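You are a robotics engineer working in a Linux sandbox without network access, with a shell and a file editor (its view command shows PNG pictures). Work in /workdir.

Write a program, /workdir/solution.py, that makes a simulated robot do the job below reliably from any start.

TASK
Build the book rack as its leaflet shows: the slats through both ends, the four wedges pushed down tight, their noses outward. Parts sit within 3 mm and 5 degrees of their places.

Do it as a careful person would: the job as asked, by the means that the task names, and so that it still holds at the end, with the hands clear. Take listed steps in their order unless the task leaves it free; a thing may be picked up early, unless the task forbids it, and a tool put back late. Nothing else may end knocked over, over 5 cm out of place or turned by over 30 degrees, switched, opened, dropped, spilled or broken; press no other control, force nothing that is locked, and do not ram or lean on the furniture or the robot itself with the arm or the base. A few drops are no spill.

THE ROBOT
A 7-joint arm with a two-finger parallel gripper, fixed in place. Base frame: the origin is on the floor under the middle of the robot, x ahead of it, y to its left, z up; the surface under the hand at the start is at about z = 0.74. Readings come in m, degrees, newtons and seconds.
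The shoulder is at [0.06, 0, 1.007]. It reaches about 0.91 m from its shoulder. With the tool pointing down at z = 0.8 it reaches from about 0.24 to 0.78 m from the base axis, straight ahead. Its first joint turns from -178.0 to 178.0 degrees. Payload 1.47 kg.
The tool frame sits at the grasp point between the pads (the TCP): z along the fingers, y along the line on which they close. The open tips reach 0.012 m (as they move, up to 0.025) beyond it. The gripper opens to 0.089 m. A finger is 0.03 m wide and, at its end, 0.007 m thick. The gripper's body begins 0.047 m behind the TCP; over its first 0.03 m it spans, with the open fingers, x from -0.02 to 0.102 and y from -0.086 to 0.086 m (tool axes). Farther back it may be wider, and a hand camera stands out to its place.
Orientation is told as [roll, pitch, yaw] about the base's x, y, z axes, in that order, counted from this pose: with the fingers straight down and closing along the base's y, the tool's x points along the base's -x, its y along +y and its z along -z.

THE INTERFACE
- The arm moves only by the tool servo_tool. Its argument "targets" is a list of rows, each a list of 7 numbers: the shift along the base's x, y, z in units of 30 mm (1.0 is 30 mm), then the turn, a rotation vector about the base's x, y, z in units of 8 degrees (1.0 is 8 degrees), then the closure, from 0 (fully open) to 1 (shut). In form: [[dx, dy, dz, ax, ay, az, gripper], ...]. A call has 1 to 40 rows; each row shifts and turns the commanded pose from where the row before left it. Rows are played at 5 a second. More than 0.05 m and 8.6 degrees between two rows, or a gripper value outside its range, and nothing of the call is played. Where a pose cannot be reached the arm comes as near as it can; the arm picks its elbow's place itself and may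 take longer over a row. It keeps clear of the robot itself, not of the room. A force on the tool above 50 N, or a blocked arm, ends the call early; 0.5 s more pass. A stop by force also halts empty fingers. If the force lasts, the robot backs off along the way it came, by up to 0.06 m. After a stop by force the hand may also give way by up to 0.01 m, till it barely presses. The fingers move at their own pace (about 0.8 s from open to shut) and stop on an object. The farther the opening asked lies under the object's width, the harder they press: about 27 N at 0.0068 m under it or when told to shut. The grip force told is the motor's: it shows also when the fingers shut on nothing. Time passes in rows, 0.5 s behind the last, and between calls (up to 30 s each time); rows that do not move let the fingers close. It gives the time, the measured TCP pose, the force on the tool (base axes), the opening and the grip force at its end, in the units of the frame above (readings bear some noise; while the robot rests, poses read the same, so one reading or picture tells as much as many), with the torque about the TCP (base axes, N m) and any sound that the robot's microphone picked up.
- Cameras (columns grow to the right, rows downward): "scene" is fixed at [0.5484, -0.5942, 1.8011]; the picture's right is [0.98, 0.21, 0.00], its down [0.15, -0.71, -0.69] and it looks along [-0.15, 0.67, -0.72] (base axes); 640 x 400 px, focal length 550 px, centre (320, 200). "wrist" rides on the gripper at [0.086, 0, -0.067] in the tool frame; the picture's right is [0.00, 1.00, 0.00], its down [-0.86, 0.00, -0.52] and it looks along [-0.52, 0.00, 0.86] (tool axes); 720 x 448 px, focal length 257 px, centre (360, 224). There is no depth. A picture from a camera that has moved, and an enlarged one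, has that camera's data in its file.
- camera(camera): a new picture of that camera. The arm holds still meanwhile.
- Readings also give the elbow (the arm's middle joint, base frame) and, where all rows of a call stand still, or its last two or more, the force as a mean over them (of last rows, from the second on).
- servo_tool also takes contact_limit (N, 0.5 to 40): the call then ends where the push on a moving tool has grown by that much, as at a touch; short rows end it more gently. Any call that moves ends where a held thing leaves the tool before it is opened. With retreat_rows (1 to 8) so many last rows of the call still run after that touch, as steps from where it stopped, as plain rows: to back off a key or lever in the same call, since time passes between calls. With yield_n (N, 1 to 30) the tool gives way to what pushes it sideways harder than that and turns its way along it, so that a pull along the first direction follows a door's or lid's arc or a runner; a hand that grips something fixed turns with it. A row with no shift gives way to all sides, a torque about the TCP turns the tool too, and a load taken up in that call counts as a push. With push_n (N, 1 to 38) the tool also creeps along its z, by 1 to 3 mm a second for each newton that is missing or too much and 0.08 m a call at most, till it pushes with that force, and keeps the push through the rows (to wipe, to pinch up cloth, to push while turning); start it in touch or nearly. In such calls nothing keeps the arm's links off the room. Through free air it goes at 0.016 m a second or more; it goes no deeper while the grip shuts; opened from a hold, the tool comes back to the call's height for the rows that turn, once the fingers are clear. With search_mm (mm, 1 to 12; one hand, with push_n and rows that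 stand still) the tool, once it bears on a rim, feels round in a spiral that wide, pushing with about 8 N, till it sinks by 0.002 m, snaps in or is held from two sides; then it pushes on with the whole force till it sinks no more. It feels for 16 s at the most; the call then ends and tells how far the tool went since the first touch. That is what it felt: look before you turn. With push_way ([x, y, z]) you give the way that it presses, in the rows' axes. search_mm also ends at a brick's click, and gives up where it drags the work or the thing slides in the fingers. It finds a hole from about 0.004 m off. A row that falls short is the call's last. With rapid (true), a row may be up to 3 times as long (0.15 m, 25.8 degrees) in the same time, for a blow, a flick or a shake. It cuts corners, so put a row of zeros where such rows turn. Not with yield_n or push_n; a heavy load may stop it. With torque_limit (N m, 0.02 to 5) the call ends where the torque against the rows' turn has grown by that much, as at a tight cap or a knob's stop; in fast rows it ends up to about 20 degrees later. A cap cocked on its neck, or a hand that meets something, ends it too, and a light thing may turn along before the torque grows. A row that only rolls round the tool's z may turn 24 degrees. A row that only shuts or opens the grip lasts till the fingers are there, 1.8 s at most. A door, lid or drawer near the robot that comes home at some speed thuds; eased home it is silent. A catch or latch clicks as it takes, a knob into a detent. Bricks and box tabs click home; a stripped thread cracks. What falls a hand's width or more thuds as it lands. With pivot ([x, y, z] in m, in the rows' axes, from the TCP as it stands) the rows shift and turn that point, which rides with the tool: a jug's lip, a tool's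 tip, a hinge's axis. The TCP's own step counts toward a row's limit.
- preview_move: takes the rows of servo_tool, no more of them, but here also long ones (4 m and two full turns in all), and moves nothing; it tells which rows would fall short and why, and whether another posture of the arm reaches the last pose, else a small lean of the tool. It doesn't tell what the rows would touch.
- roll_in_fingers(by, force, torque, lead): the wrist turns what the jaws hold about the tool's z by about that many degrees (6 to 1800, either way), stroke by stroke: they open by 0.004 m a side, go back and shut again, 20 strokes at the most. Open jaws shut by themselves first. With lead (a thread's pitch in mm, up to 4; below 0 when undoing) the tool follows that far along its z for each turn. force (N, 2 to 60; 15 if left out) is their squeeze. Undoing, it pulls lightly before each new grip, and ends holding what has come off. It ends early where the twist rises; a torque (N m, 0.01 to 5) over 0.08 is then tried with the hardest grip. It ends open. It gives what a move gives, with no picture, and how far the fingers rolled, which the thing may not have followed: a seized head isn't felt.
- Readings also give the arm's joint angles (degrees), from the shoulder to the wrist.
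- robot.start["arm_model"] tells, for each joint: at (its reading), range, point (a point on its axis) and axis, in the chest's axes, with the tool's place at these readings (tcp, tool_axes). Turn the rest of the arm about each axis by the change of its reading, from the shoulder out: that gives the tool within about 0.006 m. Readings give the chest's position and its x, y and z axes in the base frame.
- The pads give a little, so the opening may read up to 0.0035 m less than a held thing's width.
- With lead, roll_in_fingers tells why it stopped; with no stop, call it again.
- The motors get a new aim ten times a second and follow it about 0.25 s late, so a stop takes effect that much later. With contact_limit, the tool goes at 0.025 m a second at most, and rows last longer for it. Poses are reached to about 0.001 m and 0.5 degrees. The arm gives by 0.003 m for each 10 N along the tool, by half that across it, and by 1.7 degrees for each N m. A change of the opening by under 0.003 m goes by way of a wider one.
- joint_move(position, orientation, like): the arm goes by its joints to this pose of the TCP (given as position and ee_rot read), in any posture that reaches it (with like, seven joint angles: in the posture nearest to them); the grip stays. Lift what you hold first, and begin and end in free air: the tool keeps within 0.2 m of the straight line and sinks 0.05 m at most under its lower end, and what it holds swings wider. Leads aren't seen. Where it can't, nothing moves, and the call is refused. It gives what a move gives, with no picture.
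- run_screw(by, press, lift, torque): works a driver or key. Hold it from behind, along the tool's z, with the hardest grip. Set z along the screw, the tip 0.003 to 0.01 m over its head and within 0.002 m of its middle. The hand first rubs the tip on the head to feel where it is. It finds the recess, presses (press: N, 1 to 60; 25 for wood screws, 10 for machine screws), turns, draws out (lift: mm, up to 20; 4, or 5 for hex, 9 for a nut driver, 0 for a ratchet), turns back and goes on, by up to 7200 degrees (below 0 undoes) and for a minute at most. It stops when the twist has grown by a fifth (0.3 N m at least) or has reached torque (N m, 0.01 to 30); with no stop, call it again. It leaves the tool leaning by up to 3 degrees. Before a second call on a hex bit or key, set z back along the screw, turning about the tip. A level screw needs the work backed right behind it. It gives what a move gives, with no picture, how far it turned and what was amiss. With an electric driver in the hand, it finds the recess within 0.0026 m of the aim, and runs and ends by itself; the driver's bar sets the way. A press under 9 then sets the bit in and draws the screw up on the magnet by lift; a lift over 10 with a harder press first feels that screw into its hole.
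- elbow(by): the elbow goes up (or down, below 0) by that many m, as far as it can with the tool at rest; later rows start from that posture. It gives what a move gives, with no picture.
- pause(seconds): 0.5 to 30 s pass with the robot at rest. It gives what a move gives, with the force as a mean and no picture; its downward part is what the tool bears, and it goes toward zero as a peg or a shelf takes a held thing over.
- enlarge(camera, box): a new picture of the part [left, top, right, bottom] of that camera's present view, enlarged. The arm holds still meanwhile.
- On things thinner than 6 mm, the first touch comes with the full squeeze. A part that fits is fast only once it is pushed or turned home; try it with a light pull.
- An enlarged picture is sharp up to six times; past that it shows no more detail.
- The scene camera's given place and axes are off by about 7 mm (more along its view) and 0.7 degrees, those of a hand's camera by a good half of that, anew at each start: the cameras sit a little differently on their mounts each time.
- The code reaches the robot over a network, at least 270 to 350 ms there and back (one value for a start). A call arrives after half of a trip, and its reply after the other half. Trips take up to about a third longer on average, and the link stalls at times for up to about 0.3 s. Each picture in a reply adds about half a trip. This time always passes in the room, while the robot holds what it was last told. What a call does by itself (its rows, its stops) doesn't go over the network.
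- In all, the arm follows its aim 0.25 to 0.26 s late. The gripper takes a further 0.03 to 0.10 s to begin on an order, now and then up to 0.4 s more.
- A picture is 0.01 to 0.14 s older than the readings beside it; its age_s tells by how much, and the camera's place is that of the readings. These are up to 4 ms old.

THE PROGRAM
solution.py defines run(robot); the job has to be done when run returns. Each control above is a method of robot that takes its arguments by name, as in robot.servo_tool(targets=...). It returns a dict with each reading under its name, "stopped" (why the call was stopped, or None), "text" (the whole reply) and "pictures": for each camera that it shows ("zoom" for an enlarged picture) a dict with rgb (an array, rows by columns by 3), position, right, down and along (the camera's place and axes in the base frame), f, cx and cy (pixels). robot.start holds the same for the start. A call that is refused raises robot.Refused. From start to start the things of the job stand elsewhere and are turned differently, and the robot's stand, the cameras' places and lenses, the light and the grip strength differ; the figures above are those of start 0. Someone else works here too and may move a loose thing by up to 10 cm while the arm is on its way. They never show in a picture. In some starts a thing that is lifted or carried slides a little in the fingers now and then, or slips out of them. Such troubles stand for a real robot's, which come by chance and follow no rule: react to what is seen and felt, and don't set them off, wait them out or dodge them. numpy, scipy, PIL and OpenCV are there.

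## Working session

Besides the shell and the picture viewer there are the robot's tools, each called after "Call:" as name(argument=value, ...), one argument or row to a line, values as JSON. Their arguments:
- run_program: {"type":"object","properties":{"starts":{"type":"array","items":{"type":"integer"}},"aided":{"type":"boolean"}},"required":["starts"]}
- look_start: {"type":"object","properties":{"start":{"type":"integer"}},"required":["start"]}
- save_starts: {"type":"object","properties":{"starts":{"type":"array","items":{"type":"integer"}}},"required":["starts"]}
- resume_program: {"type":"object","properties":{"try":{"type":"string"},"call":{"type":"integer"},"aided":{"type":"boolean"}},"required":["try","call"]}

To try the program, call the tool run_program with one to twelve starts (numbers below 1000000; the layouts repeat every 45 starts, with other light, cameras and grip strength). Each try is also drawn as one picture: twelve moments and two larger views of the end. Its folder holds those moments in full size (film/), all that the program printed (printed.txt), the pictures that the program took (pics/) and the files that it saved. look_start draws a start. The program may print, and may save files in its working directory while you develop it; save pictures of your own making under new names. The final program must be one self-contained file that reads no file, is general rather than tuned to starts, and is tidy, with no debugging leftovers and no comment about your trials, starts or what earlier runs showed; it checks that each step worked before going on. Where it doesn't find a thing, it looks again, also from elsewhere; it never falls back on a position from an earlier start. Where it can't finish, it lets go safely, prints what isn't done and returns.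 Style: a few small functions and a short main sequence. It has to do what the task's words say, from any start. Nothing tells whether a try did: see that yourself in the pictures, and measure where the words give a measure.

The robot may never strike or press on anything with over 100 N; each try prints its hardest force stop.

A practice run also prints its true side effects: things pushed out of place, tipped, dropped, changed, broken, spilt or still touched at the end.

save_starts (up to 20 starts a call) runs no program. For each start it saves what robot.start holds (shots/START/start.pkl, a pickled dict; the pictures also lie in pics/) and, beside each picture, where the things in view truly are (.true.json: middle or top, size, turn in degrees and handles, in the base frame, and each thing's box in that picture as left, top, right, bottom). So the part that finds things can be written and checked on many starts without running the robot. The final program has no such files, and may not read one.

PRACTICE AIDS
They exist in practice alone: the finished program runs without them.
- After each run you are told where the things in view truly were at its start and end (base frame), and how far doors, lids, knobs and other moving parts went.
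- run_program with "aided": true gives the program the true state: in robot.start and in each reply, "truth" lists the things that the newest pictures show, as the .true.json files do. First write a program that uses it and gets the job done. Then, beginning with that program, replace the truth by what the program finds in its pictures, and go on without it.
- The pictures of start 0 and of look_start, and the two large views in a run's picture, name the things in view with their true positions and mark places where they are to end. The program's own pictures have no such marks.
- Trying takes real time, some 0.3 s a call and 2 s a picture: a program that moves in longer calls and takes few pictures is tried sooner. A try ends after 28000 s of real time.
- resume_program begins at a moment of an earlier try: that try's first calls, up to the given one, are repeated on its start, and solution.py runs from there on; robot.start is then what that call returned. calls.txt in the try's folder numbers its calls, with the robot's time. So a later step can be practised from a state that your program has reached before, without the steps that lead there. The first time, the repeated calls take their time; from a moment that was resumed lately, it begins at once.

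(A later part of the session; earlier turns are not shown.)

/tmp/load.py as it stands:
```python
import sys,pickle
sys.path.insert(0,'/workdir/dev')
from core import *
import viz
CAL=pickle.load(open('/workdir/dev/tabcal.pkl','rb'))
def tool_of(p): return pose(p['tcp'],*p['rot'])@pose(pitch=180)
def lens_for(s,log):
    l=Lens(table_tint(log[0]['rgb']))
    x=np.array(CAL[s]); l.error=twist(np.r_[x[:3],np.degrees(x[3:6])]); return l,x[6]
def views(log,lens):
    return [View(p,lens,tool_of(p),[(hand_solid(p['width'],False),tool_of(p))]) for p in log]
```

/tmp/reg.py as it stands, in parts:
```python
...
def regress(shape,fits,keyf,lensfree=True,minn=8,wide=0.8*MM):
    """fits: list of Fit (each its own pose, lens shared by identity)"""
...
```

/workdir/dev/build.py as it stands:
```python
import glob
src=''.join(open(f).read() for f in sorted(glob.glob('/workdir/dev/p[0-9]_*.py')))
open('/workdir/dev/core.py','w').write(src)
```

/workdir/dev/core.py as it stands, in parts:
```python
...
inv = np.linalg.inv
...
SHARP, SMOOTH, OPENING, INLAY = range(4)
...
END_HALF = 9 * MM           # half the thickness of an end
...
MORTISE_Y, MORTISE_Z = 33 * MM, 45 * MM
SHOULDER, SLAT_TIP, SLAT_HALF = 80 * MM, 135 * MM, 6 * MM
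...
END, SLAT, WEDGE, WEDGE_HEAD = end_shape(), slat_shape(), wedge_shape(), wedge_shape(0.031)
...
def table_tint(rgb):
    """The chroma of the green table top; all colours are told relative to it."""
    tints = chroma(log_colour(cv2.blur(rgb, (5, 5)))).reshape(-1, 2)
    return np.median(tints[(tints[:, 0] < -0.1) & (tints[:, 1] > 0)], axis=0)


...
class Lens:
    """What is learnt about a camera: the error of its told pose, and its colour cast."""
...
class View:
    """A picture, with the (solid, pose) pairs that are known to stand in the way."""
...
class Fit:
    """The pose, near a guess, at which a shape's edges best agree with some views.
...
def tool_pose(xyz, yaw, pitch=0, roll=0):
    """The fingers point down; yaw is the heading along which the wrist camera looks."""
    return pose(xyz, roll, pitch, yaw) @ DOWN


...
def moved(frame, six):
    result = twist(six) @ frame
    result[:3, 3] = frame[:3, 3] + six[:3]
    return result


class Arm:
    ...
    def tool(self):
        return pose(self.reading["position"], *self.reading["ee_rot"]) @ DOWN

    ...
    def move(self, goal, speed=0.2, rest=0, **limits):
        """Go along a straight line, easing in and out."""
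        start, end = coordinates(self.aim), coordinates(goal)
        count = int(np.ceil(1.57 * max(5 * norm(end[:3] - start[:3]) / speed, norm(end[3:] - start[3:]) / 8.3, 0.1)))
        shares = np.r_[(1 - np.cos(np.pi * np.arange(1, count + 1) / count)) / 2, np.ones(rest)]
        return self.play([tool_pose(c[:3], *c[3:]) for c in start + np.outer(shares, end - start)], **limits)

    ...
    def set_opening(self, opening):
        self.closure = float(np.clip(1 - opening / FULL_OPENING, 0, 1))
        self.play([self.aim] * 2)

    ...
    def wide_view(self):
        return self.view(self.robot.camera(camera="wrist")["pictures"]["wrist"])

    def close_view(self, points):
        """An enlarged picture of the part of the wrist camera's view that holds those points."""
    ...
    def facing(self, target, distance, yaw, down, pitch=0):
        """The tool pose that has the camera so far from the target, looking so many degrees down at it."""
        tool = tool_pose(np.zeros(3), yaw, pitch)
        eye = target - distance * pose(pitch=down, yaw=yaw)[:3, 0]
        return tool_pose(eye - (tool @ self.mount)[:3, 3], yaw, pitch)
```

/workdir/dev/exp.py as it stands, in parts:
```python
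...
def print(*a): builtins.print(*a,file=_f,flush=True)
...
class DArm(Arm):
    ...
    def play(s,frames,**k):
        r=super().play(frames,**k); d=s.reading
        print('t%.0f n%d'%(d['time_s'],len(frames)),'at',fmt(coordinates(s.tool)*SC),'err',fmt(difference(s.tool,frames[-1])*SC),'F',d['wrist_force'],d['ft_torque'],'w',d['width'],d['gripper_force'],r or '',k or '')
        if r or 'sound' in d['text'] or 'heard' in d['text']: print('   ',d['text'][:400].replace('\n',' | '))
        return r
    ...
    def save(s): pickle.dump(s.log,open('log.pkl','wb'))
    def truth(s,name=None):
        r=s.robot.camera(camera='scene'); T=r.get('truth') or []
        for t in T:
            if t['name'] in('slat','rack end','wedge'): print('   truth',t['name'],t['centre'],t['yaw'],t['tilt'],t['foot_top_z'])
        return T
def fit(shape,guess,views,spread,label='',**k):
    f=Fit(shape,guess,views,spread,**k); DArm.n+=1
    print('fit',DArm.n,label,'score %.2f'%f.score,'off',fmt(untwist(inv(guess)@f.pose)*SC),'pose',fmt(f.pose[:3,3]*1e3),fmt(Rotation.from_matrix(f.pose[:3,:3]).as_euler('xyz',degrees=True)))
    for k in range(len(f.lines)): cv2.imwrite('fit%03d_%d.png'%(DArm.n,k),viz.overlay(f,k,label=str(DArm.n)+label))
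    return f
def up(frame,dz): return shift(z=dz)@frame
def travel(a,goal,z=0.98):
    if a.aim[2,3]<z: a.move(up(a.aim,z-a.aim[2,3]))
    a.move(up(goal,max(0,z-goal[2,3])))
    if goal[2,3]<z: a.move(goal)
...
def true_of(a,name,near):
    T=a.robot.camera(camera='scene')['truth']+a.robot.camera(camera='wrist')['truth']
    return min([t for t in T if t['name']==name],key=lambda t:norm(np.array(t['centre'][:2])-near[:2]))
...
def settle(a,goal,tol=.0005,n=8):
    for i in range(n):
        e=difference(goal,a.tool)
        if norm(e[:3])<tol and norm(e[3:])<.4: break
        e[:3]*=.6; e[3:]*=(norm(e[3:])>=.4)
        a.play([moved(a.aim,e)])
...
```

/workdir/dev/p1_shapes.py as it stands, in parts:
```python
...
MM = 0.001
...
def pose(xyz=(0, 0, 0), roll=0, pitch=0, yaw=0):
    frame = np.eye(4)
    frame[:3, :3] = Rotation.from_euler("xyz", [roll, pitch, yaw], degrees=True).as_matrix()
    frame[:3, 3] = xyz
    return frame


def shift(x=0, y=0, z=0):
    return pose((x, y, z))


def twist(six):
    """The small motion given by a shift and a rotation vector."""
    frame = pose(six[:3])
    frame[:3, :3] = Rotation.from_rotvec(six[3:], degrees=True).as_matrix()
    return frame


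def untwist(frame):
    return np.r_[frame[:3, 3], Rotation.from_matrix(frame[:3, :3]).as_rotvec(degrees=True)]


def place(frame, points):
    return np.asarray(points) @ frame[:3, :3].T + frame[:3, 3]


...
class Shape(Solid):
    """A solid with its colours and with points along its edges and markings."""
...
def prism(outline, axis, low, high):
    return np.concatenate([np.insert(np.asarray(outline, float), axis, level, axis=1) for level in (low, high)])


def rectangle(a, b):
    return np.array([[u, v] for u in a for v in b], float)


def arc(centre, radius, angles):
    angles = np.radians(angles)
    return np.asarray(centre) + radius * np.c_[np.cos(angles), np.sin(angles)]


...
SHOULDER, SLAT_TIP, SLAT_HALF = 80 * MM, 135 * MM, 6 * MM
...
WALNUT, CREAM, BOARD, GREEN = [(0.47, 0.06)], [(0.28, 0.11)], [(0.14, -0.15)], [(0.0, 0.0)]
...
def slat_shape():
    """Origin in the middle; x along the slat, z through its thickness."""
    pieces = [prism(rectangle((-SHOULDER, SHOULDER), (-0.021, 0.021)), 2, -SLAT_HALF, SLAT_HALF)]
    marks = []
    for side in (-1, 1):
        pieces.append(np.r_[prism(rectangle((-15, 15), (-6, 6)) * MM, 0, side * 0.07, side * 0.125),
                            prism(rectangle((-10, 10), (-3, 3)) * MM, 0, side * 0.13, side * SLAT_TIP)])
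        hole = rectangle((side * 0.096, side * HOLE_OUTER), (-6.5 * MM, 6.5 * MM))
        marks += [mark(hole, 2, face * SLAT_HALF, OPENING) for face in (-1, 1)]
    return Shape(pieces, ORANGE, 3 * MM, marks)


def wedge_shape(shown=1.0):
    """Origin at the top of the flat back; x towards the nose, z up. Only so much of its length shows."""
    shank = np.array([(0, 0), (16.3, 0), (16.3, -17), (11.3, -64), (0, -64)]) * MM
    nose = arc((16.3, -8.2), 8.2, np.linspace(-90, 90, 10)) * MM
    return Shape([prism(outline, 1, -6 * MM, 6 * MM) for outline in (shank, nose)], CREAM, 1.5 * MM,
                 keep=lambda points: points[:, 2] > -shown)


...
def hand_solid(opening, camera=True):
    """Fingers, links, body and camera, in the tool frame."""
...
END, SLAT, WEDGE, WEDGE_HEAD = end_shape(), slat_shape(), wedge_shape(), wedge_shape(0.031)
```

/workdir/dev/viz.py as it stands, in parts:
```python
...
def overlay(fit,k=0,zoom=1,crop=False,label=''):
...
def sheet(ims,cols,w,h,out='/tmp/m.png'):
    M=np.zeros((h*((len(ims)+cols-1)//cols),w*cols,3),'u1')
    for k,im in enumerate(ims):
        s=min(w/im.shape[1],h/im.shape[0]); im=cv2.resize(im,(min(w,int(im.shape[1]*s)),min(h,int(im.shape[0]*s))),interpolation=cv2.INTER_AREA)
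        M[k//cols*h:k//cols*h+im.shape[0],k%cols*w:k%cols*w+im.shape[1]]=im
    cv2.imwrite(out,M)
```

Call:
resume_program(
  try="020_start11",
  call=166,
  aided=true,
)

```text
start 11: the program ran to its end; ended at 341 s after 36 calls; force stops 0; side effects: none; picture: runs/023_start11/film.png
truly, at the start (base frame, m): rack end middle [0.357, 0.375, 0.802], turned -159.0 degrees; rack end middle [0.435, 0.126, 0.811], turned 24.0 degrees; slat middle [0.068, 0.64, 0.767], turned 51.0 degrees; slat middle [0.134, 0.587, 0.767], turned 51.0 degrees; wedge middle [0.524, 0.064, 0.782], turned -47.0 degrees; wedge middle [0.564, 0.102, 0.782], turned -47.0 degrees; wedge middle [0.605, 0.139, 0.782], turned -47.0 degrees; wedge middle [0.645, 0.177, 0.782], turned -47.0 degrees; slat board middle [0.101, 0.614, 0.75], turned -39.0 degrees; duster middle [-0.115, 0.732, 0.758], its own corners [[-0.116, 0.819, 0.741], [-0.004, 0.764, 0.753], [-0.161, 0.6, 0.741], [-0.22, 0.778, 0.741]], 34% lying open
truly, at the end (base frame, m): rack end middle [0.389, 0.332, 0.802], turned 133.0 degrees; rack end middle [0.436, 0.127, 0.811], turned 24.0 degrees; slat middle [0.352, 0.42, 0.786], turned 133.0 degrees; slat middle [0.304, 0.374, 0.785], turned 133.0 degrees; wedge middle [0.38, 0.295, 0.792], turned -47.0 degrees; wedge middle [0.428, 0.34, 0.789], turned -47.0 degrees; wedge middle [0.606, 0.141, 0.782], turned -47.0 degrees; wedge middle [0.646, 0.179, 0.782], turned -47.0 degrees; wedge board middle [0.552, 0.183, 0.759], turned -47.0 degrees; book rack leaflet middle [0.508, 0.638, 0.873], turned -41.0 degrees
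```

```bash
cd /workdir; cat runs/023_start11/log.txt
```

```text
dropped [0.4329, 0.3336, 0.833] [-0.17, -0.03, -0.18] [('slat', [0.352, 0.42, 0.783], [0.775, 0.792]), ('wedge', [0.428, 0.339, 0.796], [0.764, 0.828])]
above [0.4326, 0.3328, 0.8566] None [('slat', [0.352, 0.42, 0.783], [0.775, 0.792]), ('wedge', [0.428, 0.339, 0.796], [0.764, 0.828])]
push 1 [0.433, 0.3326, 0.8531] [-0.05, -0.11, 0.08] [('slat', [0.352, 0.42, 0.783], [0.775, 0.792]), ('wedge', [0.428, 0.339, 0.796], [0.764, 0.828])]
push 1 [0.4328, 0.3325, 0.8517] [0.21, 0.03, 0.6] [('slat', [0.352, 0.42, 0.784], [0.775, 0.792]), ('wedge', [0.428, 0.339, 0.795], [0.763, 0.827])]
push 2 [0.4335, 0.3327, 0.8493] [0.12, -0.15, 1.4] [('slat', [0.352, 0.419, 0.785], [0.779, 0.791]), ('wedge', [0.428, 0.34, 0.793], [0.761, 0.825])]
push 2 [0.4334, 0.3325, 0.8491] [0.05, -0.06, 2.04] [('slat', [0.352, 0.419, 0.785], [0.779, 0.791]), ('wedge', [0.428, 0.34, 0.793], [0.761, 0.825])]
push 3 [0.4335, 0.3329, 0.8486] [-0.5, -0.66, 3.17] [('slat', [0.352, 0.42, 0.785], [0.779, 0.791]), ('wedge', [0.428, 0.34, 0.792], [0.76, 0.825])]
push 4 [0.4332, 0.3327, 0.8483] [-0.2, -0.38, 3.85] [('slat', [0.352, 0.42, 0.785], [0.779, 0.791]), ('wedge', [0.428, 0.34, 0.792], [0.76, 0.824])]
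push 5 [0.4332, 0.3326, 0.848] [-0.14, -0.73, 4.87] [('slat', [0.352, 0.42, 0.785], [0.779, 0.791]), ('wedge', [0.428, 0.34, 0.792], [0.76, 0.824])]
push 6 [0.4333, 0.3327, 0.8477] [-0.69, -1.18, 5.93] [('slat', [0.352, 0.42, 0.785], [0.779, 0.791]), ('wedge', [0.428, 0.34, 0.791], [0.759, 0.823])]
push 8 [0.4336, 0.3329, 0.8474] [-0.97, -1.5, 7.28] [('slat', [0.352, 0.42, 0.785], [0.779, 0.792]), ('wedge', [0.428, 0.34, 0.791], [0.759, 0.823])]
push 8 [0.4336, 0.3329, 0.8469] [-0.38, -1.08, 7.93] [('slat', [0.352, 0.42, 0.785], [0.779, 0.792]), ('wedge', [0.428, 0.34, 0.79], [0.758, 0.822])]
push 8 [0.4338, 0.3332, 0.8463] [-0.36, -1.11, 8.02] [('slat', [0.352, 0.42, 0.786], [0.779, 0.793]), ('wedge', [0.428, 0.34, 0.79], [0.758, 0.822])]
push 10 [0.4339, 0.3333, 0.8458] [-1.01, -1.45, 9.45] [('slat', [0.352, 0.42, 0.786], [0.778, 0.793]), ('wedge', [0.428, 0.34, 0.789], [0.757, 0.822])]
free [0.4342, 0.3345, 0.8913] [0.02, -0.07, -0.09] [('slat', [0.352, 0.42, 0.786], [0.779, 0.793]), ('wedge', [0.428, 0.34, 0.789], [0.757, 0.821])]
```

```bash
cd /workdir
cat > solution.py <<'EOF'
import sys
sys.path.insert(0,'/workdir/dev')
from exp import *
def run(robot):
    a=DArm(robot,11); a.closure=1-.03/.089; a.quiet=True
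    a.lens.tint=table_tint(a.wide_view().rgb)
    end=pose((.3886,.3315,.7405),yaw=133.2)
    seat=lambda side: end@shift(END_HALF,side*MORTISE_Y,MORTISE_Z)@shift(SHOULDER)@pose(yaw=180)
    def tag(t): a.log[-1]['tag']=t
    a.set_opening(.089)
    for yaw,down,pitch,d in ((133,75,10,.15),(133,45,-15,.16),(-47,75,10,.15),(-47,55,0,.15),(-137,80,15,.15),(-137,45,-15,.16),(180,60,0,.15)):
        tgt=place(end,(.195,.033,.048))
        travel(a,a.facing(tgt,d,yaw,down,pitch),z=.93); a.play([a.aim]*2)
        a.close_view(place(seat(1),SLAT.corners[SLAT.corners[:,0]<-.06])); tag('slat')
        a.close_view(place(seat(1),SLAT.corners)); tag('slatw')
    w=pose((.606,.141,.814),yaw=-47)@shift(-.0122)
    rel=tool_pose((.0215,0,-.002),180)
    a.set_opening(.04); travel(a,up(w@rel,.06)); a.move(w@rel,speed=.1); a.set_opening(0); a.move(up(a.aim,.07),speed=.1)
    travel(a,tool_pose((.50,.40,.83),133)); a.move(tool_pose((.50,.40,.795),133,0,40),speed=.05,contact_limit=3); a.set_opening(.06); a.move(up(a.aim,.12),speed=.1,rest=3)
    a.set_opening(.089)
    t=true_of(a,'wedge',np.array([.5,.4])); print(t); tgt=np.array(t['centre'])
    for yaw,down,pitch,d in ((133,85,20,.13),(133,45,-15,.15),(-47,85,20,.13),(-47,45,-15,.15),(-137,80,15,.13),(-137,45,-15,.15),(180,50,-10,.15),(-90,50,-10,.15)):
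        travel(a,a.facing(tgt,d,yaw,down,pitch),z=.9); a.play([a.aim]*2)
        a.close_view(tgt+np.array([[1,1,0],[1,-1,0],[-1,1,0],[-1,-1,0]])*.025); tag('wedge')
    a.save()
EOF
```

```text
(no output)
```

Call:
resume_program(
  try="020_start11",
  call=177,
  aided=true,
)

```text
start 11: the program ran to its end; ended at 456 s after 100 calls; force stops 0; side effects: none; picture: runs/024_start11/film.png
truly, at the start (base frame, m): rack end middle [0.357, 0.375, 0.802], turned -159.0 degrees; rack end middle [0.435, 0.126, 0.811], turned 24.0 degrees; slat middle [0.068, 0.64, 0.767], turned 51.0 degrees; slat middle [0.134, 0.587, 0.767], turned 51.0 degrees; wedge middle [0.524, 0.064, 0.782], turned -47.0 degrees; wedge middle [0.564, 0.102, 0.782], turned -47.0 degrees; wedge middle [0.605, 0.139, 0.782], turned -47.0 degrees; wedge middle [0.645, 0.177, 0.782], turned -47.0 degrees; slat board middle [0.101, 0.614, 0.75], turned -39.0 degrees; duster middle [-0.115, 0.732, 0.758], its own corners [[-0.116, 0.819, 0.741], [-0.004, 0.764, 0.753], [-0.161, 0.6, 0.741], [-0.22, 0.778, 0.741]], 34% lying open
truly, at the end (base frame, m): rack end middle [0.386, 0.329, 0.802], turned 133.0 degrees; rack end middle [0.437, 0.127, 0.811], turned 24.0 degrees; slat middle [0.349, 0.416, 0.785], turned 133.0 degrees; slat middle [0.301, 0.371, 0.785], turned 133.0 degrees; wedge middle [0.377, 0.291, 0.792], turned -47.0 degrees; wedge middle [0.425, 0.336, 0.791], turned -47.0 degrees; wedge middle [0.491, 0.417, 0.746], turned -51.0 degrees; wedge middle [0.646, 0.18, 0.782], turned -46.0 degrees; book rack leaflet middle [0.508, 0.638, 0.873], turned -41.0 degrees; wedge board middle [0.552, 0.184, 0.759], turned -46.0 degrees; slat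 board middle [0.101, 0.614, 0.75], turned -39.0 degrees
```

```bash
cd /workdir; cat runs/024_start11/log.txt; rm -f /tmp/m.png; python3 -c "
import pickle,sys;sys.path.insert(0,'dev');import viz
L=pickle.load(open('runs/024_start11/log.pkl','rb'))
viz.sheet([p['rgb'][...,::-1] for p in L if p.get('tag') in('slat','wedge')],4,380,237)"
```

```text
{'name': 'wedge', 'centre': [0.491, 0.417, 0.746], 'size': [0.025, 0.012, 0.064], 'yaw': -51.0, 'tilt': 90, 'foot_top_z': [0.74, 0.752]}
```

View /tmp/m.png

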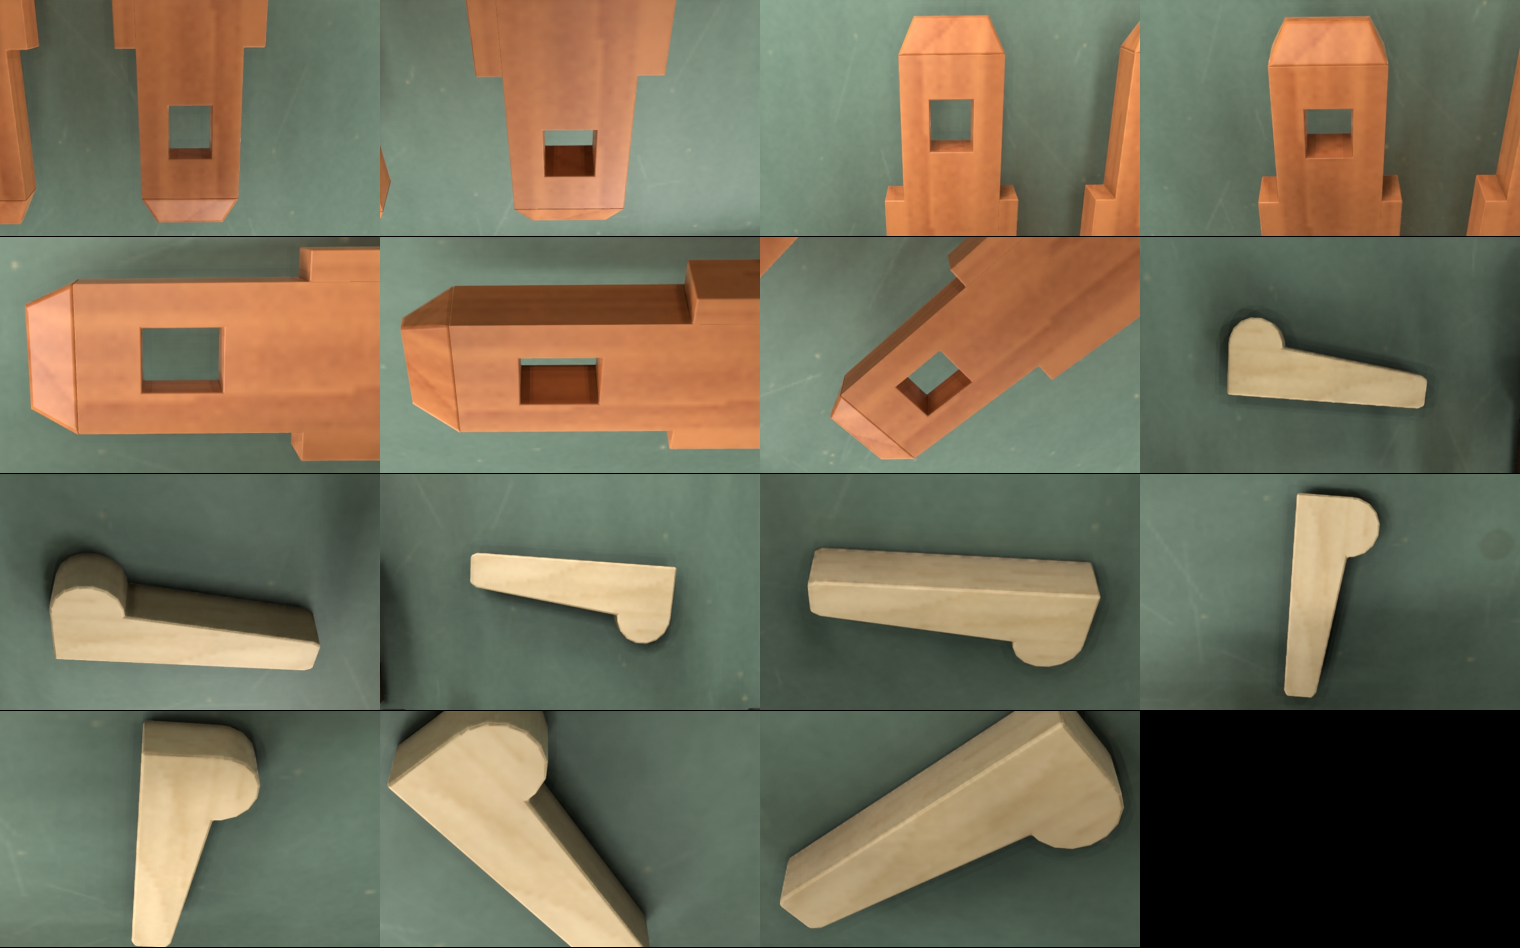

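```bash
cd /workdir; cat > /tmp/reg2.py <<'EOF'
exec(open('/tmp/reg.py').read().split("if __name__")[0])
log=pickle.load(open('/workdir/runs/024_start11/log.pkl','rb'))
lens=Lens(table_tint(log[0]['rgb'])); x=np.array(CAL[11]); lens.error=twist(np.r_[x[:3],np.degrees(x[3:6])])
def V(tag): return [View(p,lens,p['tool'],[(hand_solid(p['width'],False),p['tool'])]) for p in log if p.get('tag')==tag]
vw=V('wedge')
best=None
for yaw in (-51,129):
  for roll in (90,-90):
    g=pose((.491,.417,.746),roll,0,yaw)@shift(-.0122,0,.032)
    f=Fit(WEDGE,g,vw,[2,1,2,.5,3,.5]); print(yaw,roll,f.score)
    if best is None or f.score>best.score: best=f
def key(p,n,kind):
    p=p*1e3
    if abs(n[1])>.9: return 'side'
    if p[0]>16.4 and p[2]>-17: return 'nose %4d'%(np.degrees(np.arctan2(p[2]+8.2,p[0]-16.3))//20*20)
    if n[0]>.9: return 'front %3d'%(p[2]//8*8)
    if n[0]<-.9: return 'back %3d'%(p[2]//16*16)
    return 'face %s %.1f'%((n+0).round(1)+0,n@p)
regress(WEDGE,[best],key,False)
vs=V('slat'); vv=V('slatw')
end=pose((.3886,.3315,.7405),yaw=133.2)
seat=end@shift(END_HALF,MORTISE_Y,MORTISE_Z)@shift(SHOULDER)
fits=[]
for a,b in zip(vs,vv):
    f=Fit(SLAT,seat,[a,b],[3,3,.3,.2,.3,1]); print(f.score,(untwist(inv(seat)@f.pose)*[1e3,1e3,1e3,1,1,1]).round(2)); fits.append(f)
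def key2(p,n,kind):
    p=p*1e3; s=np.array([np.sign(p[0]) or 1,np.sign(p[1]) or 1,np.sign(p[2]) or 1]); p=p*s;n=n*s
    return ('hole ' if kind==OPENING else 'face ')+'%s %.1f'%((n+0).round(1)+0,n@p)
regress(SLAT,fits,key2,False)
viz.sheet([viz.overlay(best,0,2,True),viz.overlay(best,5,1,True),viz.overlay(fits[4],0),viz.overlay(fits[5],0)],2,760,470)
EOF
rm -f /tmp/m.png; python3 /tmp/reg2.py | grep -v "^pose\|^lens"
```

```text
-51 90 0.32834239434602114
-51 -90 0.5252800599906637
129 90 0.15384611496865347
129 -90 0.1400802692124308
median res 0.084
back   0 26 0.08 res 0.14
back -16 104 0.13 res 0.04
back -32 110 -0.01 res 0.05
back -48 100 -0.15 res 0.05
back -64 87 -0.27 res 0.08
face [ 0.  0. -1.] 64.0 65 -0.25 res 0.23
face [0. 0. 1.] 0.0 129 -0.01 res 0.23
front -24 47 -0.08 res 0.08
front -32 50 -0.15 res 0.07
front -40 60 -0.22 res 0.08
front -48 50 -0.29 res 0.06
front -56 60 -0.36 res 0.06
front -64 63 -0.47 res 0.13
nose    0 26 0.29 res 0.08
nose   20 19 0.18 res 0.08
nose   40 20 0.11 res 0.16
nose   60 35 0.21 res 0.08
nose   80 9 0.13 res 0.21
nose  -20 26 0.36 res 0.15
nose  -40 27 0.31 res 0.18
nose  -60 26 0.12 res 0.15
nose  -80 18 0.33 res 0.18
side 588 -0.39 res 0.07
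0.74866519695869 [-0.25 -0.17 -0.06 -0.    0.08  0.13]
0.722762897021801 [-0.41 -0.17 -0.1   0.    0.04  0.12]
0.6299437928438955 [-0.69 -0.46  0.11 -0.01  0.05  0.07]
0.5397949790960536 [-0.94 -0.38  0.04  0.02 -0.06  0.09]
0.6590446877790573 [-0.75 -0.17 -0.23  0.03  0.15  0.14]
0.669191471519913 [-0.87  0.2  -0.4  -0.07  0.24  0.38]
0.731270804981203 [-0.69  0.23 -0.56 -0.04  0.28  0.24]
median res 0.061
 -5.0120000e-02  1.3326554e+02] [ 0.11  0.01  0.64 -0.09  0.08 -0.01]
 1.3331743e+02] [-0.01 -0.02  0.33  0.2  -0.14 -0.02]
 -1.8052000e-01  1.3331283e+02] [-0.05 -0.    0.2  -0.12 -0.27 -0.13]
face [0. 0. 1.] 6.0 547 -0.19 res 0.06
face [0. 1. 0.] 15.0 484 -0.01 res 0.05
face [0. 1. 0.] 21.0 793 -0.05 res 0.05
face [0.2 1.  0. ] 43.3 18 -0.08 res 0.11
face [0.3 0.  1. ] 41.7 116 -0.52 res 0.1
face [0.4 0.9 0. ] 69.3 136 0.27 res 0.12
face [1. 0. 0.] 135.0 94 -0.01 res 0.08
face [1. 0. 0.] 80.0 138 0.02 res 0.09
hole [-1.  0.  0.] -96.0 56 -0.16 res 0.06
hole [0. 1. 0.] 6.5 141 -0.07 res 0.13
hole [1. 0. 0.] 112.3 56 -0.04 res 0.14
```

View /tmp/m.png

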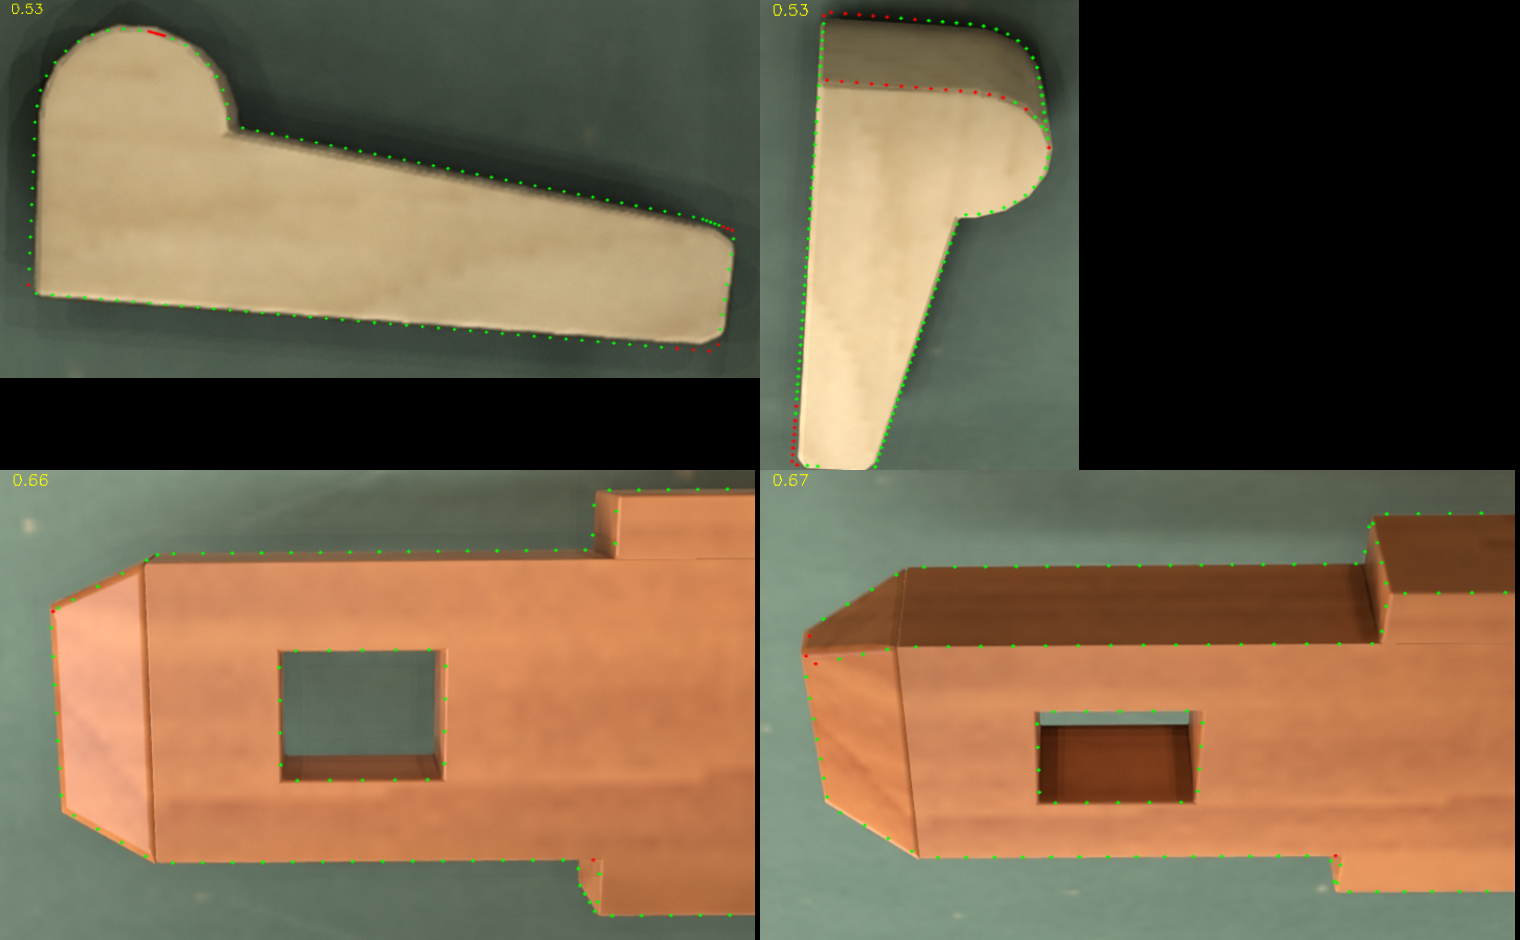

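```bash
cd /workdir
python3 - <<'EOF'
import re
s=open('dev/p1_shapes.py').read()
s=s.replace("prism(rectangle((-10, 10), (-3, 3)) * MM, 0, side * 0.13, side * SLAT_TIP)","prism(rectangle((-10.3, 10.3), (-2, 2)) * MM, 0, side * 0.13, side * SLAT_TIP)")
s=s.replace("""    shank = np.array([(0, 0), (16.3, 0), (16.3, -17), (11.3, -64), (0, -64)]) * MM
    nose = arc((16.3, -8.2), 8.2, np.linspace(-90, 90, 10)) * MM
    return Shape([prism(outline, 1, -6 * MM, 6 * MM) for outline in (shank, nose)], CREAM, 1.5 * MM,""",
"""    shank = np.array([(0, 0), (16.3, 0), (16.3, -17), (10.7, -62), (9.4, -63.8), (1.2, -63.8), (0, -62)]) * MM
    nose = arc((16.3, -8.4), 8.4, np.linspace(-90, 90, 10)) * MM
    return Shape([prism(outline, 1, -5.9 * MM, 5.9 * MM) for outline in (shank, nose)], CREAM, 1.5 * MM,""")
open('dev/p1_shapes.py','w').write(s)
EOF
python3 dev/build.py; python3 /tmp/reg2.py | grep -v "^pose\|^lens" | awk '{printf "%s; ", $0} END {print ""}'
cat > solution.py <<'EOF'
import sys
sys.path.insert(0,'/workdir/dev')
from exp import *
def run(robot):
    a=DArm(robot,11); a.closure=1-.03/.089; a.quiet=True
    a.lens.tint=table_tint(a.wide_view().rgb)
    end=pose((.3886,.3315,.7405),yaw=133.2)
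    seat=lambda side: end@shift(END_HALF,side*MORTISE_Y,MORTISE_Z)@shift(SHOULDER)@pose(yaw=180)
    B=pose((.436,.127,.7495),yaw=24)
    a.set_opening(.06)
    travel(a,a.facing(place(B,(0,0,.06)),.28,204,60),z=1.0); a.play([a.aim]*2)
    B=fit(END,B,[a.close_view(place(B,END.corners))],[3,3,1,1,1,2],'B').pose
    g=best(*[B@tool_pose((0,0,.083),y) for y in (90,-90)])
    travel(a,up(g,.08),z=.97); a.move(g,speed=.1); settle(a,g); a.quiet=False; a.set_opening(0); held=inv(a.tool)@B
    a.move(up(a.aim,.15),speed=.1,rest=2)
    v=a.wide_view(); held=inv(v.tool)@fit(END,v.tool@held,[v],[.5,2,2,2,.5,.5],'held').pose
    goal=best(*[end@shift(.224+.009+.006)@pose(yaw=y)@inv(held) for y in (0,180)])
    a.move(up(goal,.15),rest=2)
    v=a.wide_view(); f=fit(END,v.tool@held,[v],[.5,2,2,2,.5,.5],'held'); h2=inv(v.tool)@f.pose; goal=goal@held@inv(h2); held=h2
    for s in (1,-1): fit(SLAT,seat(s),[v],[2,2,1,.3,1,1],'slat',blockers=[(END,f.pose)])
    a.move(up(goal,.004),speed=.1); settle(a,up(goal,.004))
    a.move(up(a.aim,-.008),speed=.02,contact_limit=3)
    a.set_opening(.022); v=a.wide_view(); f=fit(END,v.tool@held,[v],[2,2,.3,.3,.3,1],'down')
    a.move(up(a.aim,.001))
    for d in (.02,.02,.02,.007):
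        a.move(moved(a.aim,np.r_[-d*end[:3,0],0,0,0]),speed=.03); a.wide_view(); a.truth()
    a.set_opening(.04); a.move(up(a.aim,.1),speed=.1); a.wide_view()
    a.save()
EOF
```

```text
-51 90 0.32998094690931334; -51 -90 0.6339459561521764; 129 90 0.16427598428903264; 129 -90 0.13100870352911528; median res 0.063; back   0 26 0.01 res 0.09; back -16 104 0.1 res 0.04; back -32 100 0.08 res 0.02; back -48 110 0.05 res 0.02; back -64 82 0.04 res 0.04; face [ 0.  0. -1.] 63.8 46 -0.08 res 0.04; face [ 0.8  0.  -0.6] 45.0 16 -0.05 res 0.04; face [-0.8  0.  -0.6] 34.4 17 0.08 res 0.05; face [0. 0. 1.] 0.0 130 0.02 res 0.22; front -24 47 -0.06 res 0.06; front -32 50 -0.06 res 0.07; front -40 50 -0.05 res 0.08; front -48 60 -0.05 res 0.07; front -56 50 -0.05 res 0.08; front -64 52 -0.03 res 0.05; nose    0 26 0.19 res 0.08; nose   20 19 0.13 res 0.06; nose   40 20 0.09 res 0.14; nose   60 35 0.18 res 0.04; nose   80 9 0.12 res 0.08; nose  -20 26 0.22 res 0.09; nose  -40 29 0.22 res 0.12; nose  -60 26 -0.01 res 0.24; nose  -80 19 0.1 res 0.13; side 574 -0.32 res 0.05; 0.7595185610559303 [-0.24 -0.18 -0.07 -0.    0.02  0.13]; 0.7418389626249577 [-0.41 -0.18 -0.11  0.    0.    0.12]; 0.6396629082089796 [-0.6  -0.46  0.09 -0.    0.06  0.07]; 0.5791047545733861 [-0.81 -0.38  0.09  0.01 -0.04  0.08]; 0.6603430192393442 [-0.73 -0.17 -0.25  0.02  0.17  0.14]; 0.6687358840817799 [-0.7   0.34 -0.57 -0.05  0.14  0.29]; 0.730648055740376 [-0.5   0.22 -0.55 -0.06  0.1   0.17]; median res 0.058;  1.3334733e+02] [-0.04  0.    0.57  0.37  0.1   0.02];   1.4727000e-01  1.3337375e+02] [ 0.01 -0.04  0.27  0.09  0.08  0.05];   1.332641e+02] [ 0.03  0.01  0.67 -0.16  0.1  -0.01];  1.3332645e+02] [ 0.02 -0.03  0.35  0.21 -0.12 -0.01];  -1.1940000e-01  1.3335122e+02] [-0.07 -0.18  0.28 -0.05 -0.15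 -0.14];   1.332558e+02] [-0.16  0.05  0.09 -0.09 -0.22 -0.12]; face [0. 0. 1.] 6.0 547 -0.17 res 0.06; face [0. 1. 0.] 15.0 485 -0.02 res 0.05; face [0. 1. 0.] 21.0 794 -0.05 res 0.05; face [0.2 1.  0. ] 41.9 16 -0.1 res 0.11; face [0.4 0.  0.9] 52.0 126 -0.09 res 0.06; face [0.4 0.9 0. ] 66.7 112 0.13 res 0.08; face [1. 0. 0.] 135.0 102 0.05 res 0.05; face [1. 0. 0.] 80.0 138 -0.05 res 0.1; hole [-1.  0.  0.] -96.0 56 -0.11 res 0.07; hole [0. 1. 0.] 6.5 140 -0.08 res 0.13; hole [1. 0. 0.] 112.3 56 -0.09 res 0.1; 
```

Call:
resume_program(
  try="020_start11",
  call=177,
  aided=true,
)

```text
start 11: the program ran to its end; ended at 359 s after 44 calls; force stops 0; side effects: none; picture: runs/025_start11/film.png
truly, at the start (base frame, m): rack end middle [0.357, 0.375, 0.802], turned -159.0 degrees; rack end middle [0.435, 0.126, 0.811], turned 24.0 degrees; slat middle [0.068, 0.64, 0.767], turned 51.0 degrees; slat middle [0.134, 0.587, 0.767], turned 51.0 degrees; wedge middle [0.524, 0.064, 0.782], turned -47.0 degrees; wedge middle [0.564, 0.102, 0.782], turned -47.0 degrees; wedge middle [0.605, 0.139, 0.782], turned -47.0 degrees; wedge middle [0.645, 0.177, 0.782], turned -47.0 degrees; slat board middle [0.101, 0.614, 0.75], turned -39.0 degrees; duster middle [-0.115, 0.732, 0.758], its own corners [[-0.116, 0.819, 0.741], [-0.004, 0.764, 0.753], [-0.161, 0.6, 0.741], [-0.22, 0.778, 0.741]], 34% lying open
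truly, at the end (base frame, m): rack end middle [0.406, 0.311, 0.811], turned 133.0 degrees; rack end middle [0.268, 0.458, 0.808], turned 133.0 degrees; slat middle [0.373, 0.394, 0.774], turned 133.0 degrees; slat middle [0.326, 0.349, 0.774], turned 133.0 degrees; wedge middle [0.398, 0.272, 0.806], turned -47.0 degrees; wedge middle [0.446, 0.317, 0.805], turned -47.0 degrees; wedge middle [0.606, 0.141, 0.782], turned -47.0 degrees; wedge middle [0.646, 0.179, 0.782], turned -47.0 degrees; slat board middle [0.101, 0.614, 0.75], turned -39.0 degrees; book rack leaflet middle [0.508, 0.638, 0.873], turned -41.0 degrees; wedge board middle [0.552, 0.183, 0.759], turned -47.0 degrees
```

```bash
cd /workdir; grep -v "truth wedge" runs/025_start11/log.txt | cut -c1-210; rm -f /tmp/m.png; python3 -c "
import pickle,sys;sys.path.insert(0,'dev');import viz
L=pickle.load(open('runs/025_start11/log.pkl','rb'))
viz.sheet([p['rgb'][...,::-1] for p in L[1:]],3,500,311)"
```

```text
fit 1 B score 0.70 off [ 0.21 -0.05 -0.06  0.07  0.    0.12] pose [436.21 127.04 749.44] [ 0.07  0.   24.12]
t314 n2 at [ 436.4  126.9  832.5 -246.    -0.4    0.1] err [0.35 0.04 0.16 0.11 0.15 0.25] F [-0.7, -0.4, 0.7] [0.0, -0.01, 0.0] w 0.0178 28.1  
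t318 n14 at [ 437.3  126.4  982.3 -246.    -0.4    0. ] err [ 1.25 -0.46 -0.04  0.15  0.06  0.25] F [0.1, 0.8, -1.8] [0.01, 0.01, 0.0] w 0.0178 27.7  
fit 2 held score 0.56 off [ 0.1   0.17 -0.16  0.4   0.01 -0.27] pose [437.03 126.54 899.63] [ 0.49 -0.08 23.84]
t324 n23 at [ 225.2  506.7  972.7 -136.8   -0.     0. ] err [ 0.43  1.18 -1.02  0.02  0.11 -0.15] F [1.2, 0.0, -1.9] [0.0, -0.02, -0.01] w 0.0178 28.2  
fit 3 held score 0.53 off [-0.09  0.06  0.14 -0.07  0.07  0.15] pose [225.4  506.79 889.7 ] [  0.04  -0.04 133.2 ]
fit 4 slat score 0.54 off [ 0.23  0.26 -0.53  0.03 -0.01  0.08] pose [303.96 373.8  784.97] [  0.03  -0.01 -46.72]
fit 5 slat score 0.51 off [ 0.77  0.09  0.62  0.01 -0.2   0.32] pose [352.32 418.47 786.12] [  0.01  -0.2  -46.48]
t328 n12 at [ 227.5  510.1  835.5 -136.7    0.2    0.6] err [ 2.6   4.48  7.93 -0.28 -0.55  0.11] F [2.6, 2.7, 7.9] [-0.52, -0.11, 0.09] w 0.0178 27.4  
t329 n1 at [ 226.8  509.4  834.  -136.3    0.7    0. ] err [ 3.45  6.46 11.19  0.22 -1.06  0.61] F [3.1, 4.4, 11.9] [-0.54, -0.27, 0.26] w 0.0178 27.9  
t330 n1 at [ 224.9  506.9  830.5 -137.2    0.1    0.1] err [ 2.69  6.23 11.54  0.22 -1.19  0.22] F [2.7, 2.8, 15.0] [-0.42, -0.22, 0.14] w 0.0178 27.4  
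t331 n1 at [ 220.5  502.8  822.9 -137.2   -0.3   -0.5] err [-1.71  2.9   5.7   0.4  -0.62 -0.18] F [-2.8, -2.0, 6.4] [0.0, -0.28, -0.03] w 0.0178 27.8  
t332 n1 at [ 223.4  503.2  822.5 -136.5   -0.6   -0.3] err [-1.45  1.6   2.5   0.23  0.03  0.13] F [-1.7, 0.8, 1.7] [0.12, 0.04, 0.03] w 0.0178 28.0  
t334 n1 at [ 226.1  504.8  824.7 -136.9   -0.1    0.4] err [ 0.35  1.75  1.65 -0.11 -0.17  0.04] F [1.3, 0.0, -2.3] [-0.01, -0.05, 0.04] w 0.0178 28.1  
t335 n1 at [ 225.6  504.5  825.7 -136.8   -0.     0. ] err [ 0.56  0.96  0.93 -0.1  -0.17  0.05] F [1.0, -0.4, -1.8] [0.02, -0.02, 0.05] w 0.0178 27.9  
t336 n1 at [ 225.2  504.9  826.2 -136.9   -0.     0. ] err [ 0.58  0.68  0.31 -0.1  -0.17 -0.05] F [0.7, -0.7, -2.2] [-0.04, -0.02, -0.01] w 0.0178 27.7  
t338 n1 at [ 225.5  505.   826.9 -136.8   -0.    -0.1] err [ 1.06  0.35  0.18 -0.02 -0.1   0.05] F [0.0, 0.2, -2.0] [0.01, 0.02, 0.02] w 0.0178 28.0  
t339 n4 at [ 224.2  505.4  821.6 -136.8   -0.    -0.1] err [-0.24  0.75  2.88 -0.02 -0.1   0.05] F [-0.4, 0.1, -2.3] [-0.01, -0.05, 0.05] w 0.0178 28.0 stopped in row 4: the force on the tool changed by as much
    time_s: 339.2 | position: [0.2242, 0.5054, 0.8216] | ee_rot: [-0.1, 0.0, -136.8] | wrist_force: [-0.4, 0.1, -2.3] | ft_torque: [-0.01, -0.05, 0.05] | width: 0.0178 | gripper_force: 28.0 | joint angles: [49.
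t341 n2 at [ 224.2  505.5  821.7 -136.8   -0.    -0.1] err [ 0.   0.1  0.1 -0.  -0.  -0. ] F [0.3, 0.1, 0.1] [0.05, 0.01, -0.01] w 0.0214 0.1  
fit 6 down score 0.45 off [-0.26  1.34  0.06  0.06  0.02  0.17] pose [223.52 504.83 738.54] [  0.09  -0.12 133.36]
t342 n1 at [ 223.5  505.2  822.1 -136.8   -0.    -0.1] err [-0.7 -0.2 -0.5  0.  -0.  -0. ] F [0.0, -0.1, -0.4] [0.03, 0.02, -0.01] w 0.0214 0.1  
t344 n6 at [ 237.5  492.1  822.4 -136.8   -0.    -0.2] err [-0.39  1.28 -0.2   0.07  0.07 -0.  ] F [-1.3, 1.2, 0.6] [0.04, 0.04, 0.0] w 0.0222 0.7  
   truth rack end [0.38, 0.339, 0.811] 133.0 13 [0.74, 0.881]
   truth rack end [0.236, 0.492, 0.806] 133.0 6 [0.74, 0.872]
   truth slat [0.347, 0.422, 0.774] 133.0 13 [0.738, 0.81]
   truth slat [0.3, 0.377, 0.774] 133.0 13 [0.738, 0.81]
t348 n6 at [ 252.1  476.1  823.6 -136.9    0.    -0.4] err [ 0.52 -0.14  1.    0.22  0.21 -0.1 ] F [-1.5, 1.8, 1.8] [0.13, 0.11, -0.03] w 0.0225 2.2  
   truth rack end [0.39, 0.328, 0.811] 133.0 13 [0.74, 0.881]
   truth rack end [0.251, 0.477, 0.807] 133.0 7 [0.74, 0.875]
   truth slat [0.357, 0.411, 0.774] 133.0 13 [0.738, 0.81]
   truth slat [0.31, 0.366, 0.774] 133.0 13 [0.738, 0.81]
t351 n6 at [ 265.8  461.8  823.8 -136.8    0.    -0.4] err [ 0.53  0.14  1.2   0.22  0.21 -0.  ] F [-1.0, 2.1, 3.7] [0.1, 0.2, -0.04] w 0.0225 3.0  
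   truth rack end [0.402, 0.315, 0.811] 133.0 13 [0.74, 0.881]
   truth rack end [0.264, 0.463, 0.808] 133.0 8 [0.74, 0.875]
   truth slat [0.37, 0.398, 0.774] 133.0 13 [0.738, 0.81]
   truth slat [0.322, 0.353, 0.774] 133.0 13 [0.738, 0.81]
t353 n2 at [ 269.3  457.3  824.  -136.8    0.1   -0.5] err [-0.76  0.74  1.4   0.36  0.2   0.  ] F [-1.5, 2.9, 3.3] [0.11, 0.24, 0.05] w 0.0228 3.2  
   truth rack end [0.406, 0.311, 0.811] 133.0 13 [0.74, 0.881]
   truth rack end [0.268, 0.458, 0.808] 133.0 8 [0.74, 0.876]
   truth slat [0.373, 0.394, 0.774] 133.0 13 [0.738, 0.81]
   truth slat [0.326, 0.349, 0.774] 133.0 13 [0.738, 0.81]
t356 n2 at [ 269.3  457.2  824.1 -136.8   -0.    -0.9] err [-0.76  0.64  1.5   0.58  0.55 -0.  ] F [0.5, 0.6, 0.6] [-0.01, -0.03, -0.01] w 0.0399 0.1  
t359 n8 at [ 270.   456.3  921.2 -136.8   -0.1   -0.5] err [-0.06 -0.26 -1.4   0.22  0.35 -0.  ] F [-0.3, 0.4, -0.1] [-0.01, 0.03, 0.03] w 0.0399 0.1  
```

View /tmp/m.png

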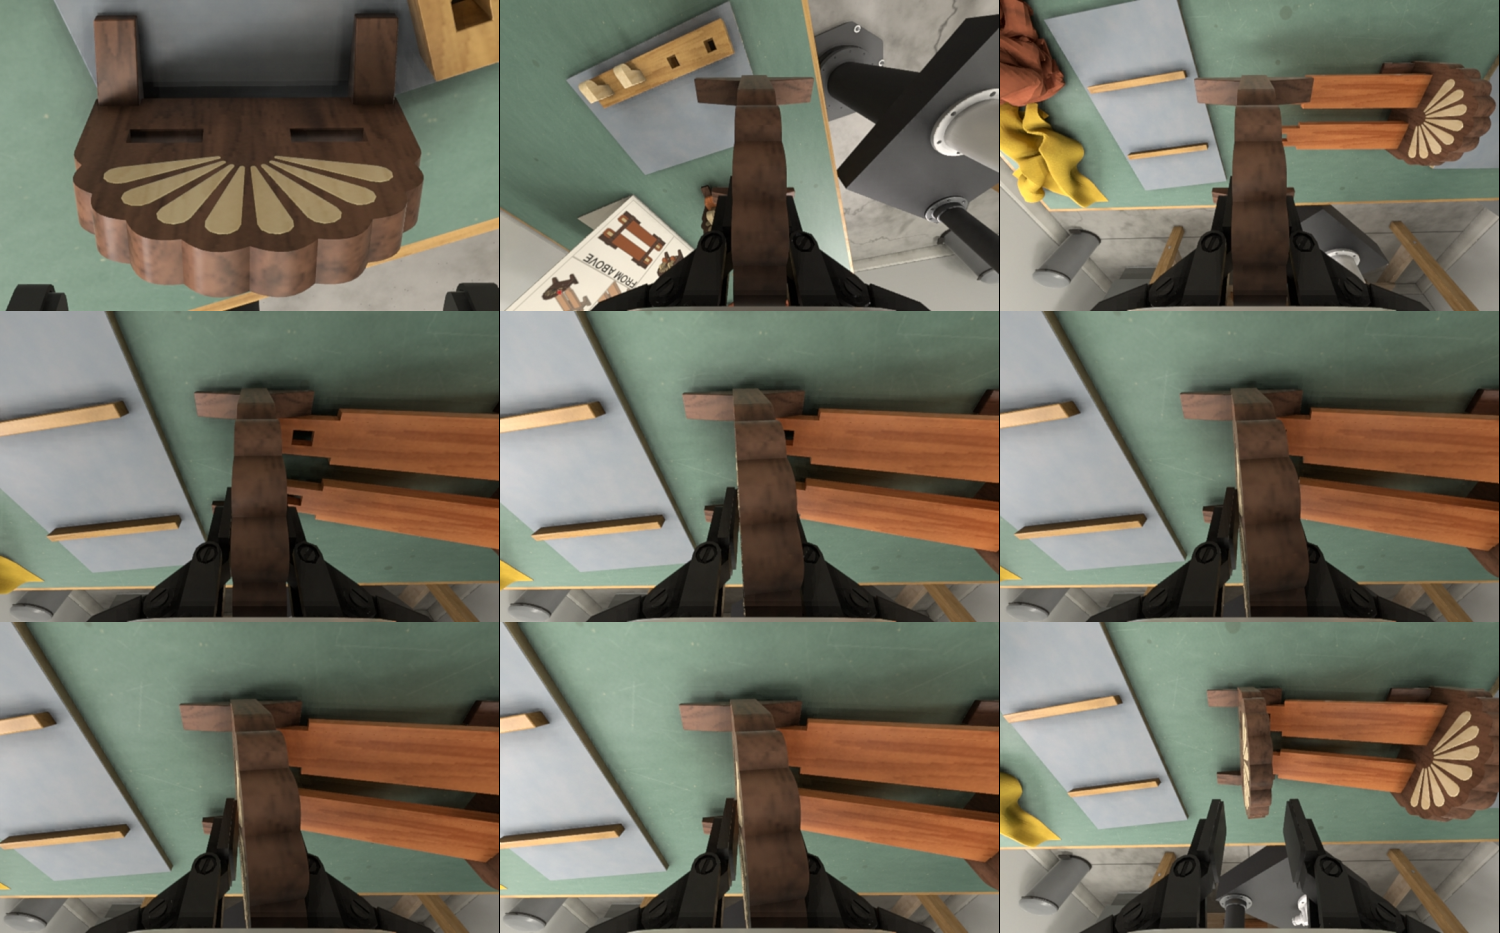

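```bash
cd /workdir
python3 - <<'EOF'
s=open('solution.py').read()
s=s.replace("""    a.set_opening(.06)
""","""    a.set_opening(0); travel(a,tool_pose((.205,.53,.768),-137)); a.move(tool_pose((.115,.60,.768),-137),speed=.05); a.move(up(a.aim,.1))
    a.set_opening(.06)
""",1)
s=s.replace("end@shift(.224+.009+.006)@","end@shift(.275)@").replace("    a.move(up(goal,.004),speed=.1); settle(a,up(goal,.004))\n","    a.move(up(goal,.008),speed=.1); goal=moved(goal,np.r_[-.036*end[:3,0],0,0,0]); a.move(up(goal,.004),speed=.05); settle(a,up(goal,.004))\n")
open('solution.py','w').write(s)
EOF
```

```text
(no output)
```

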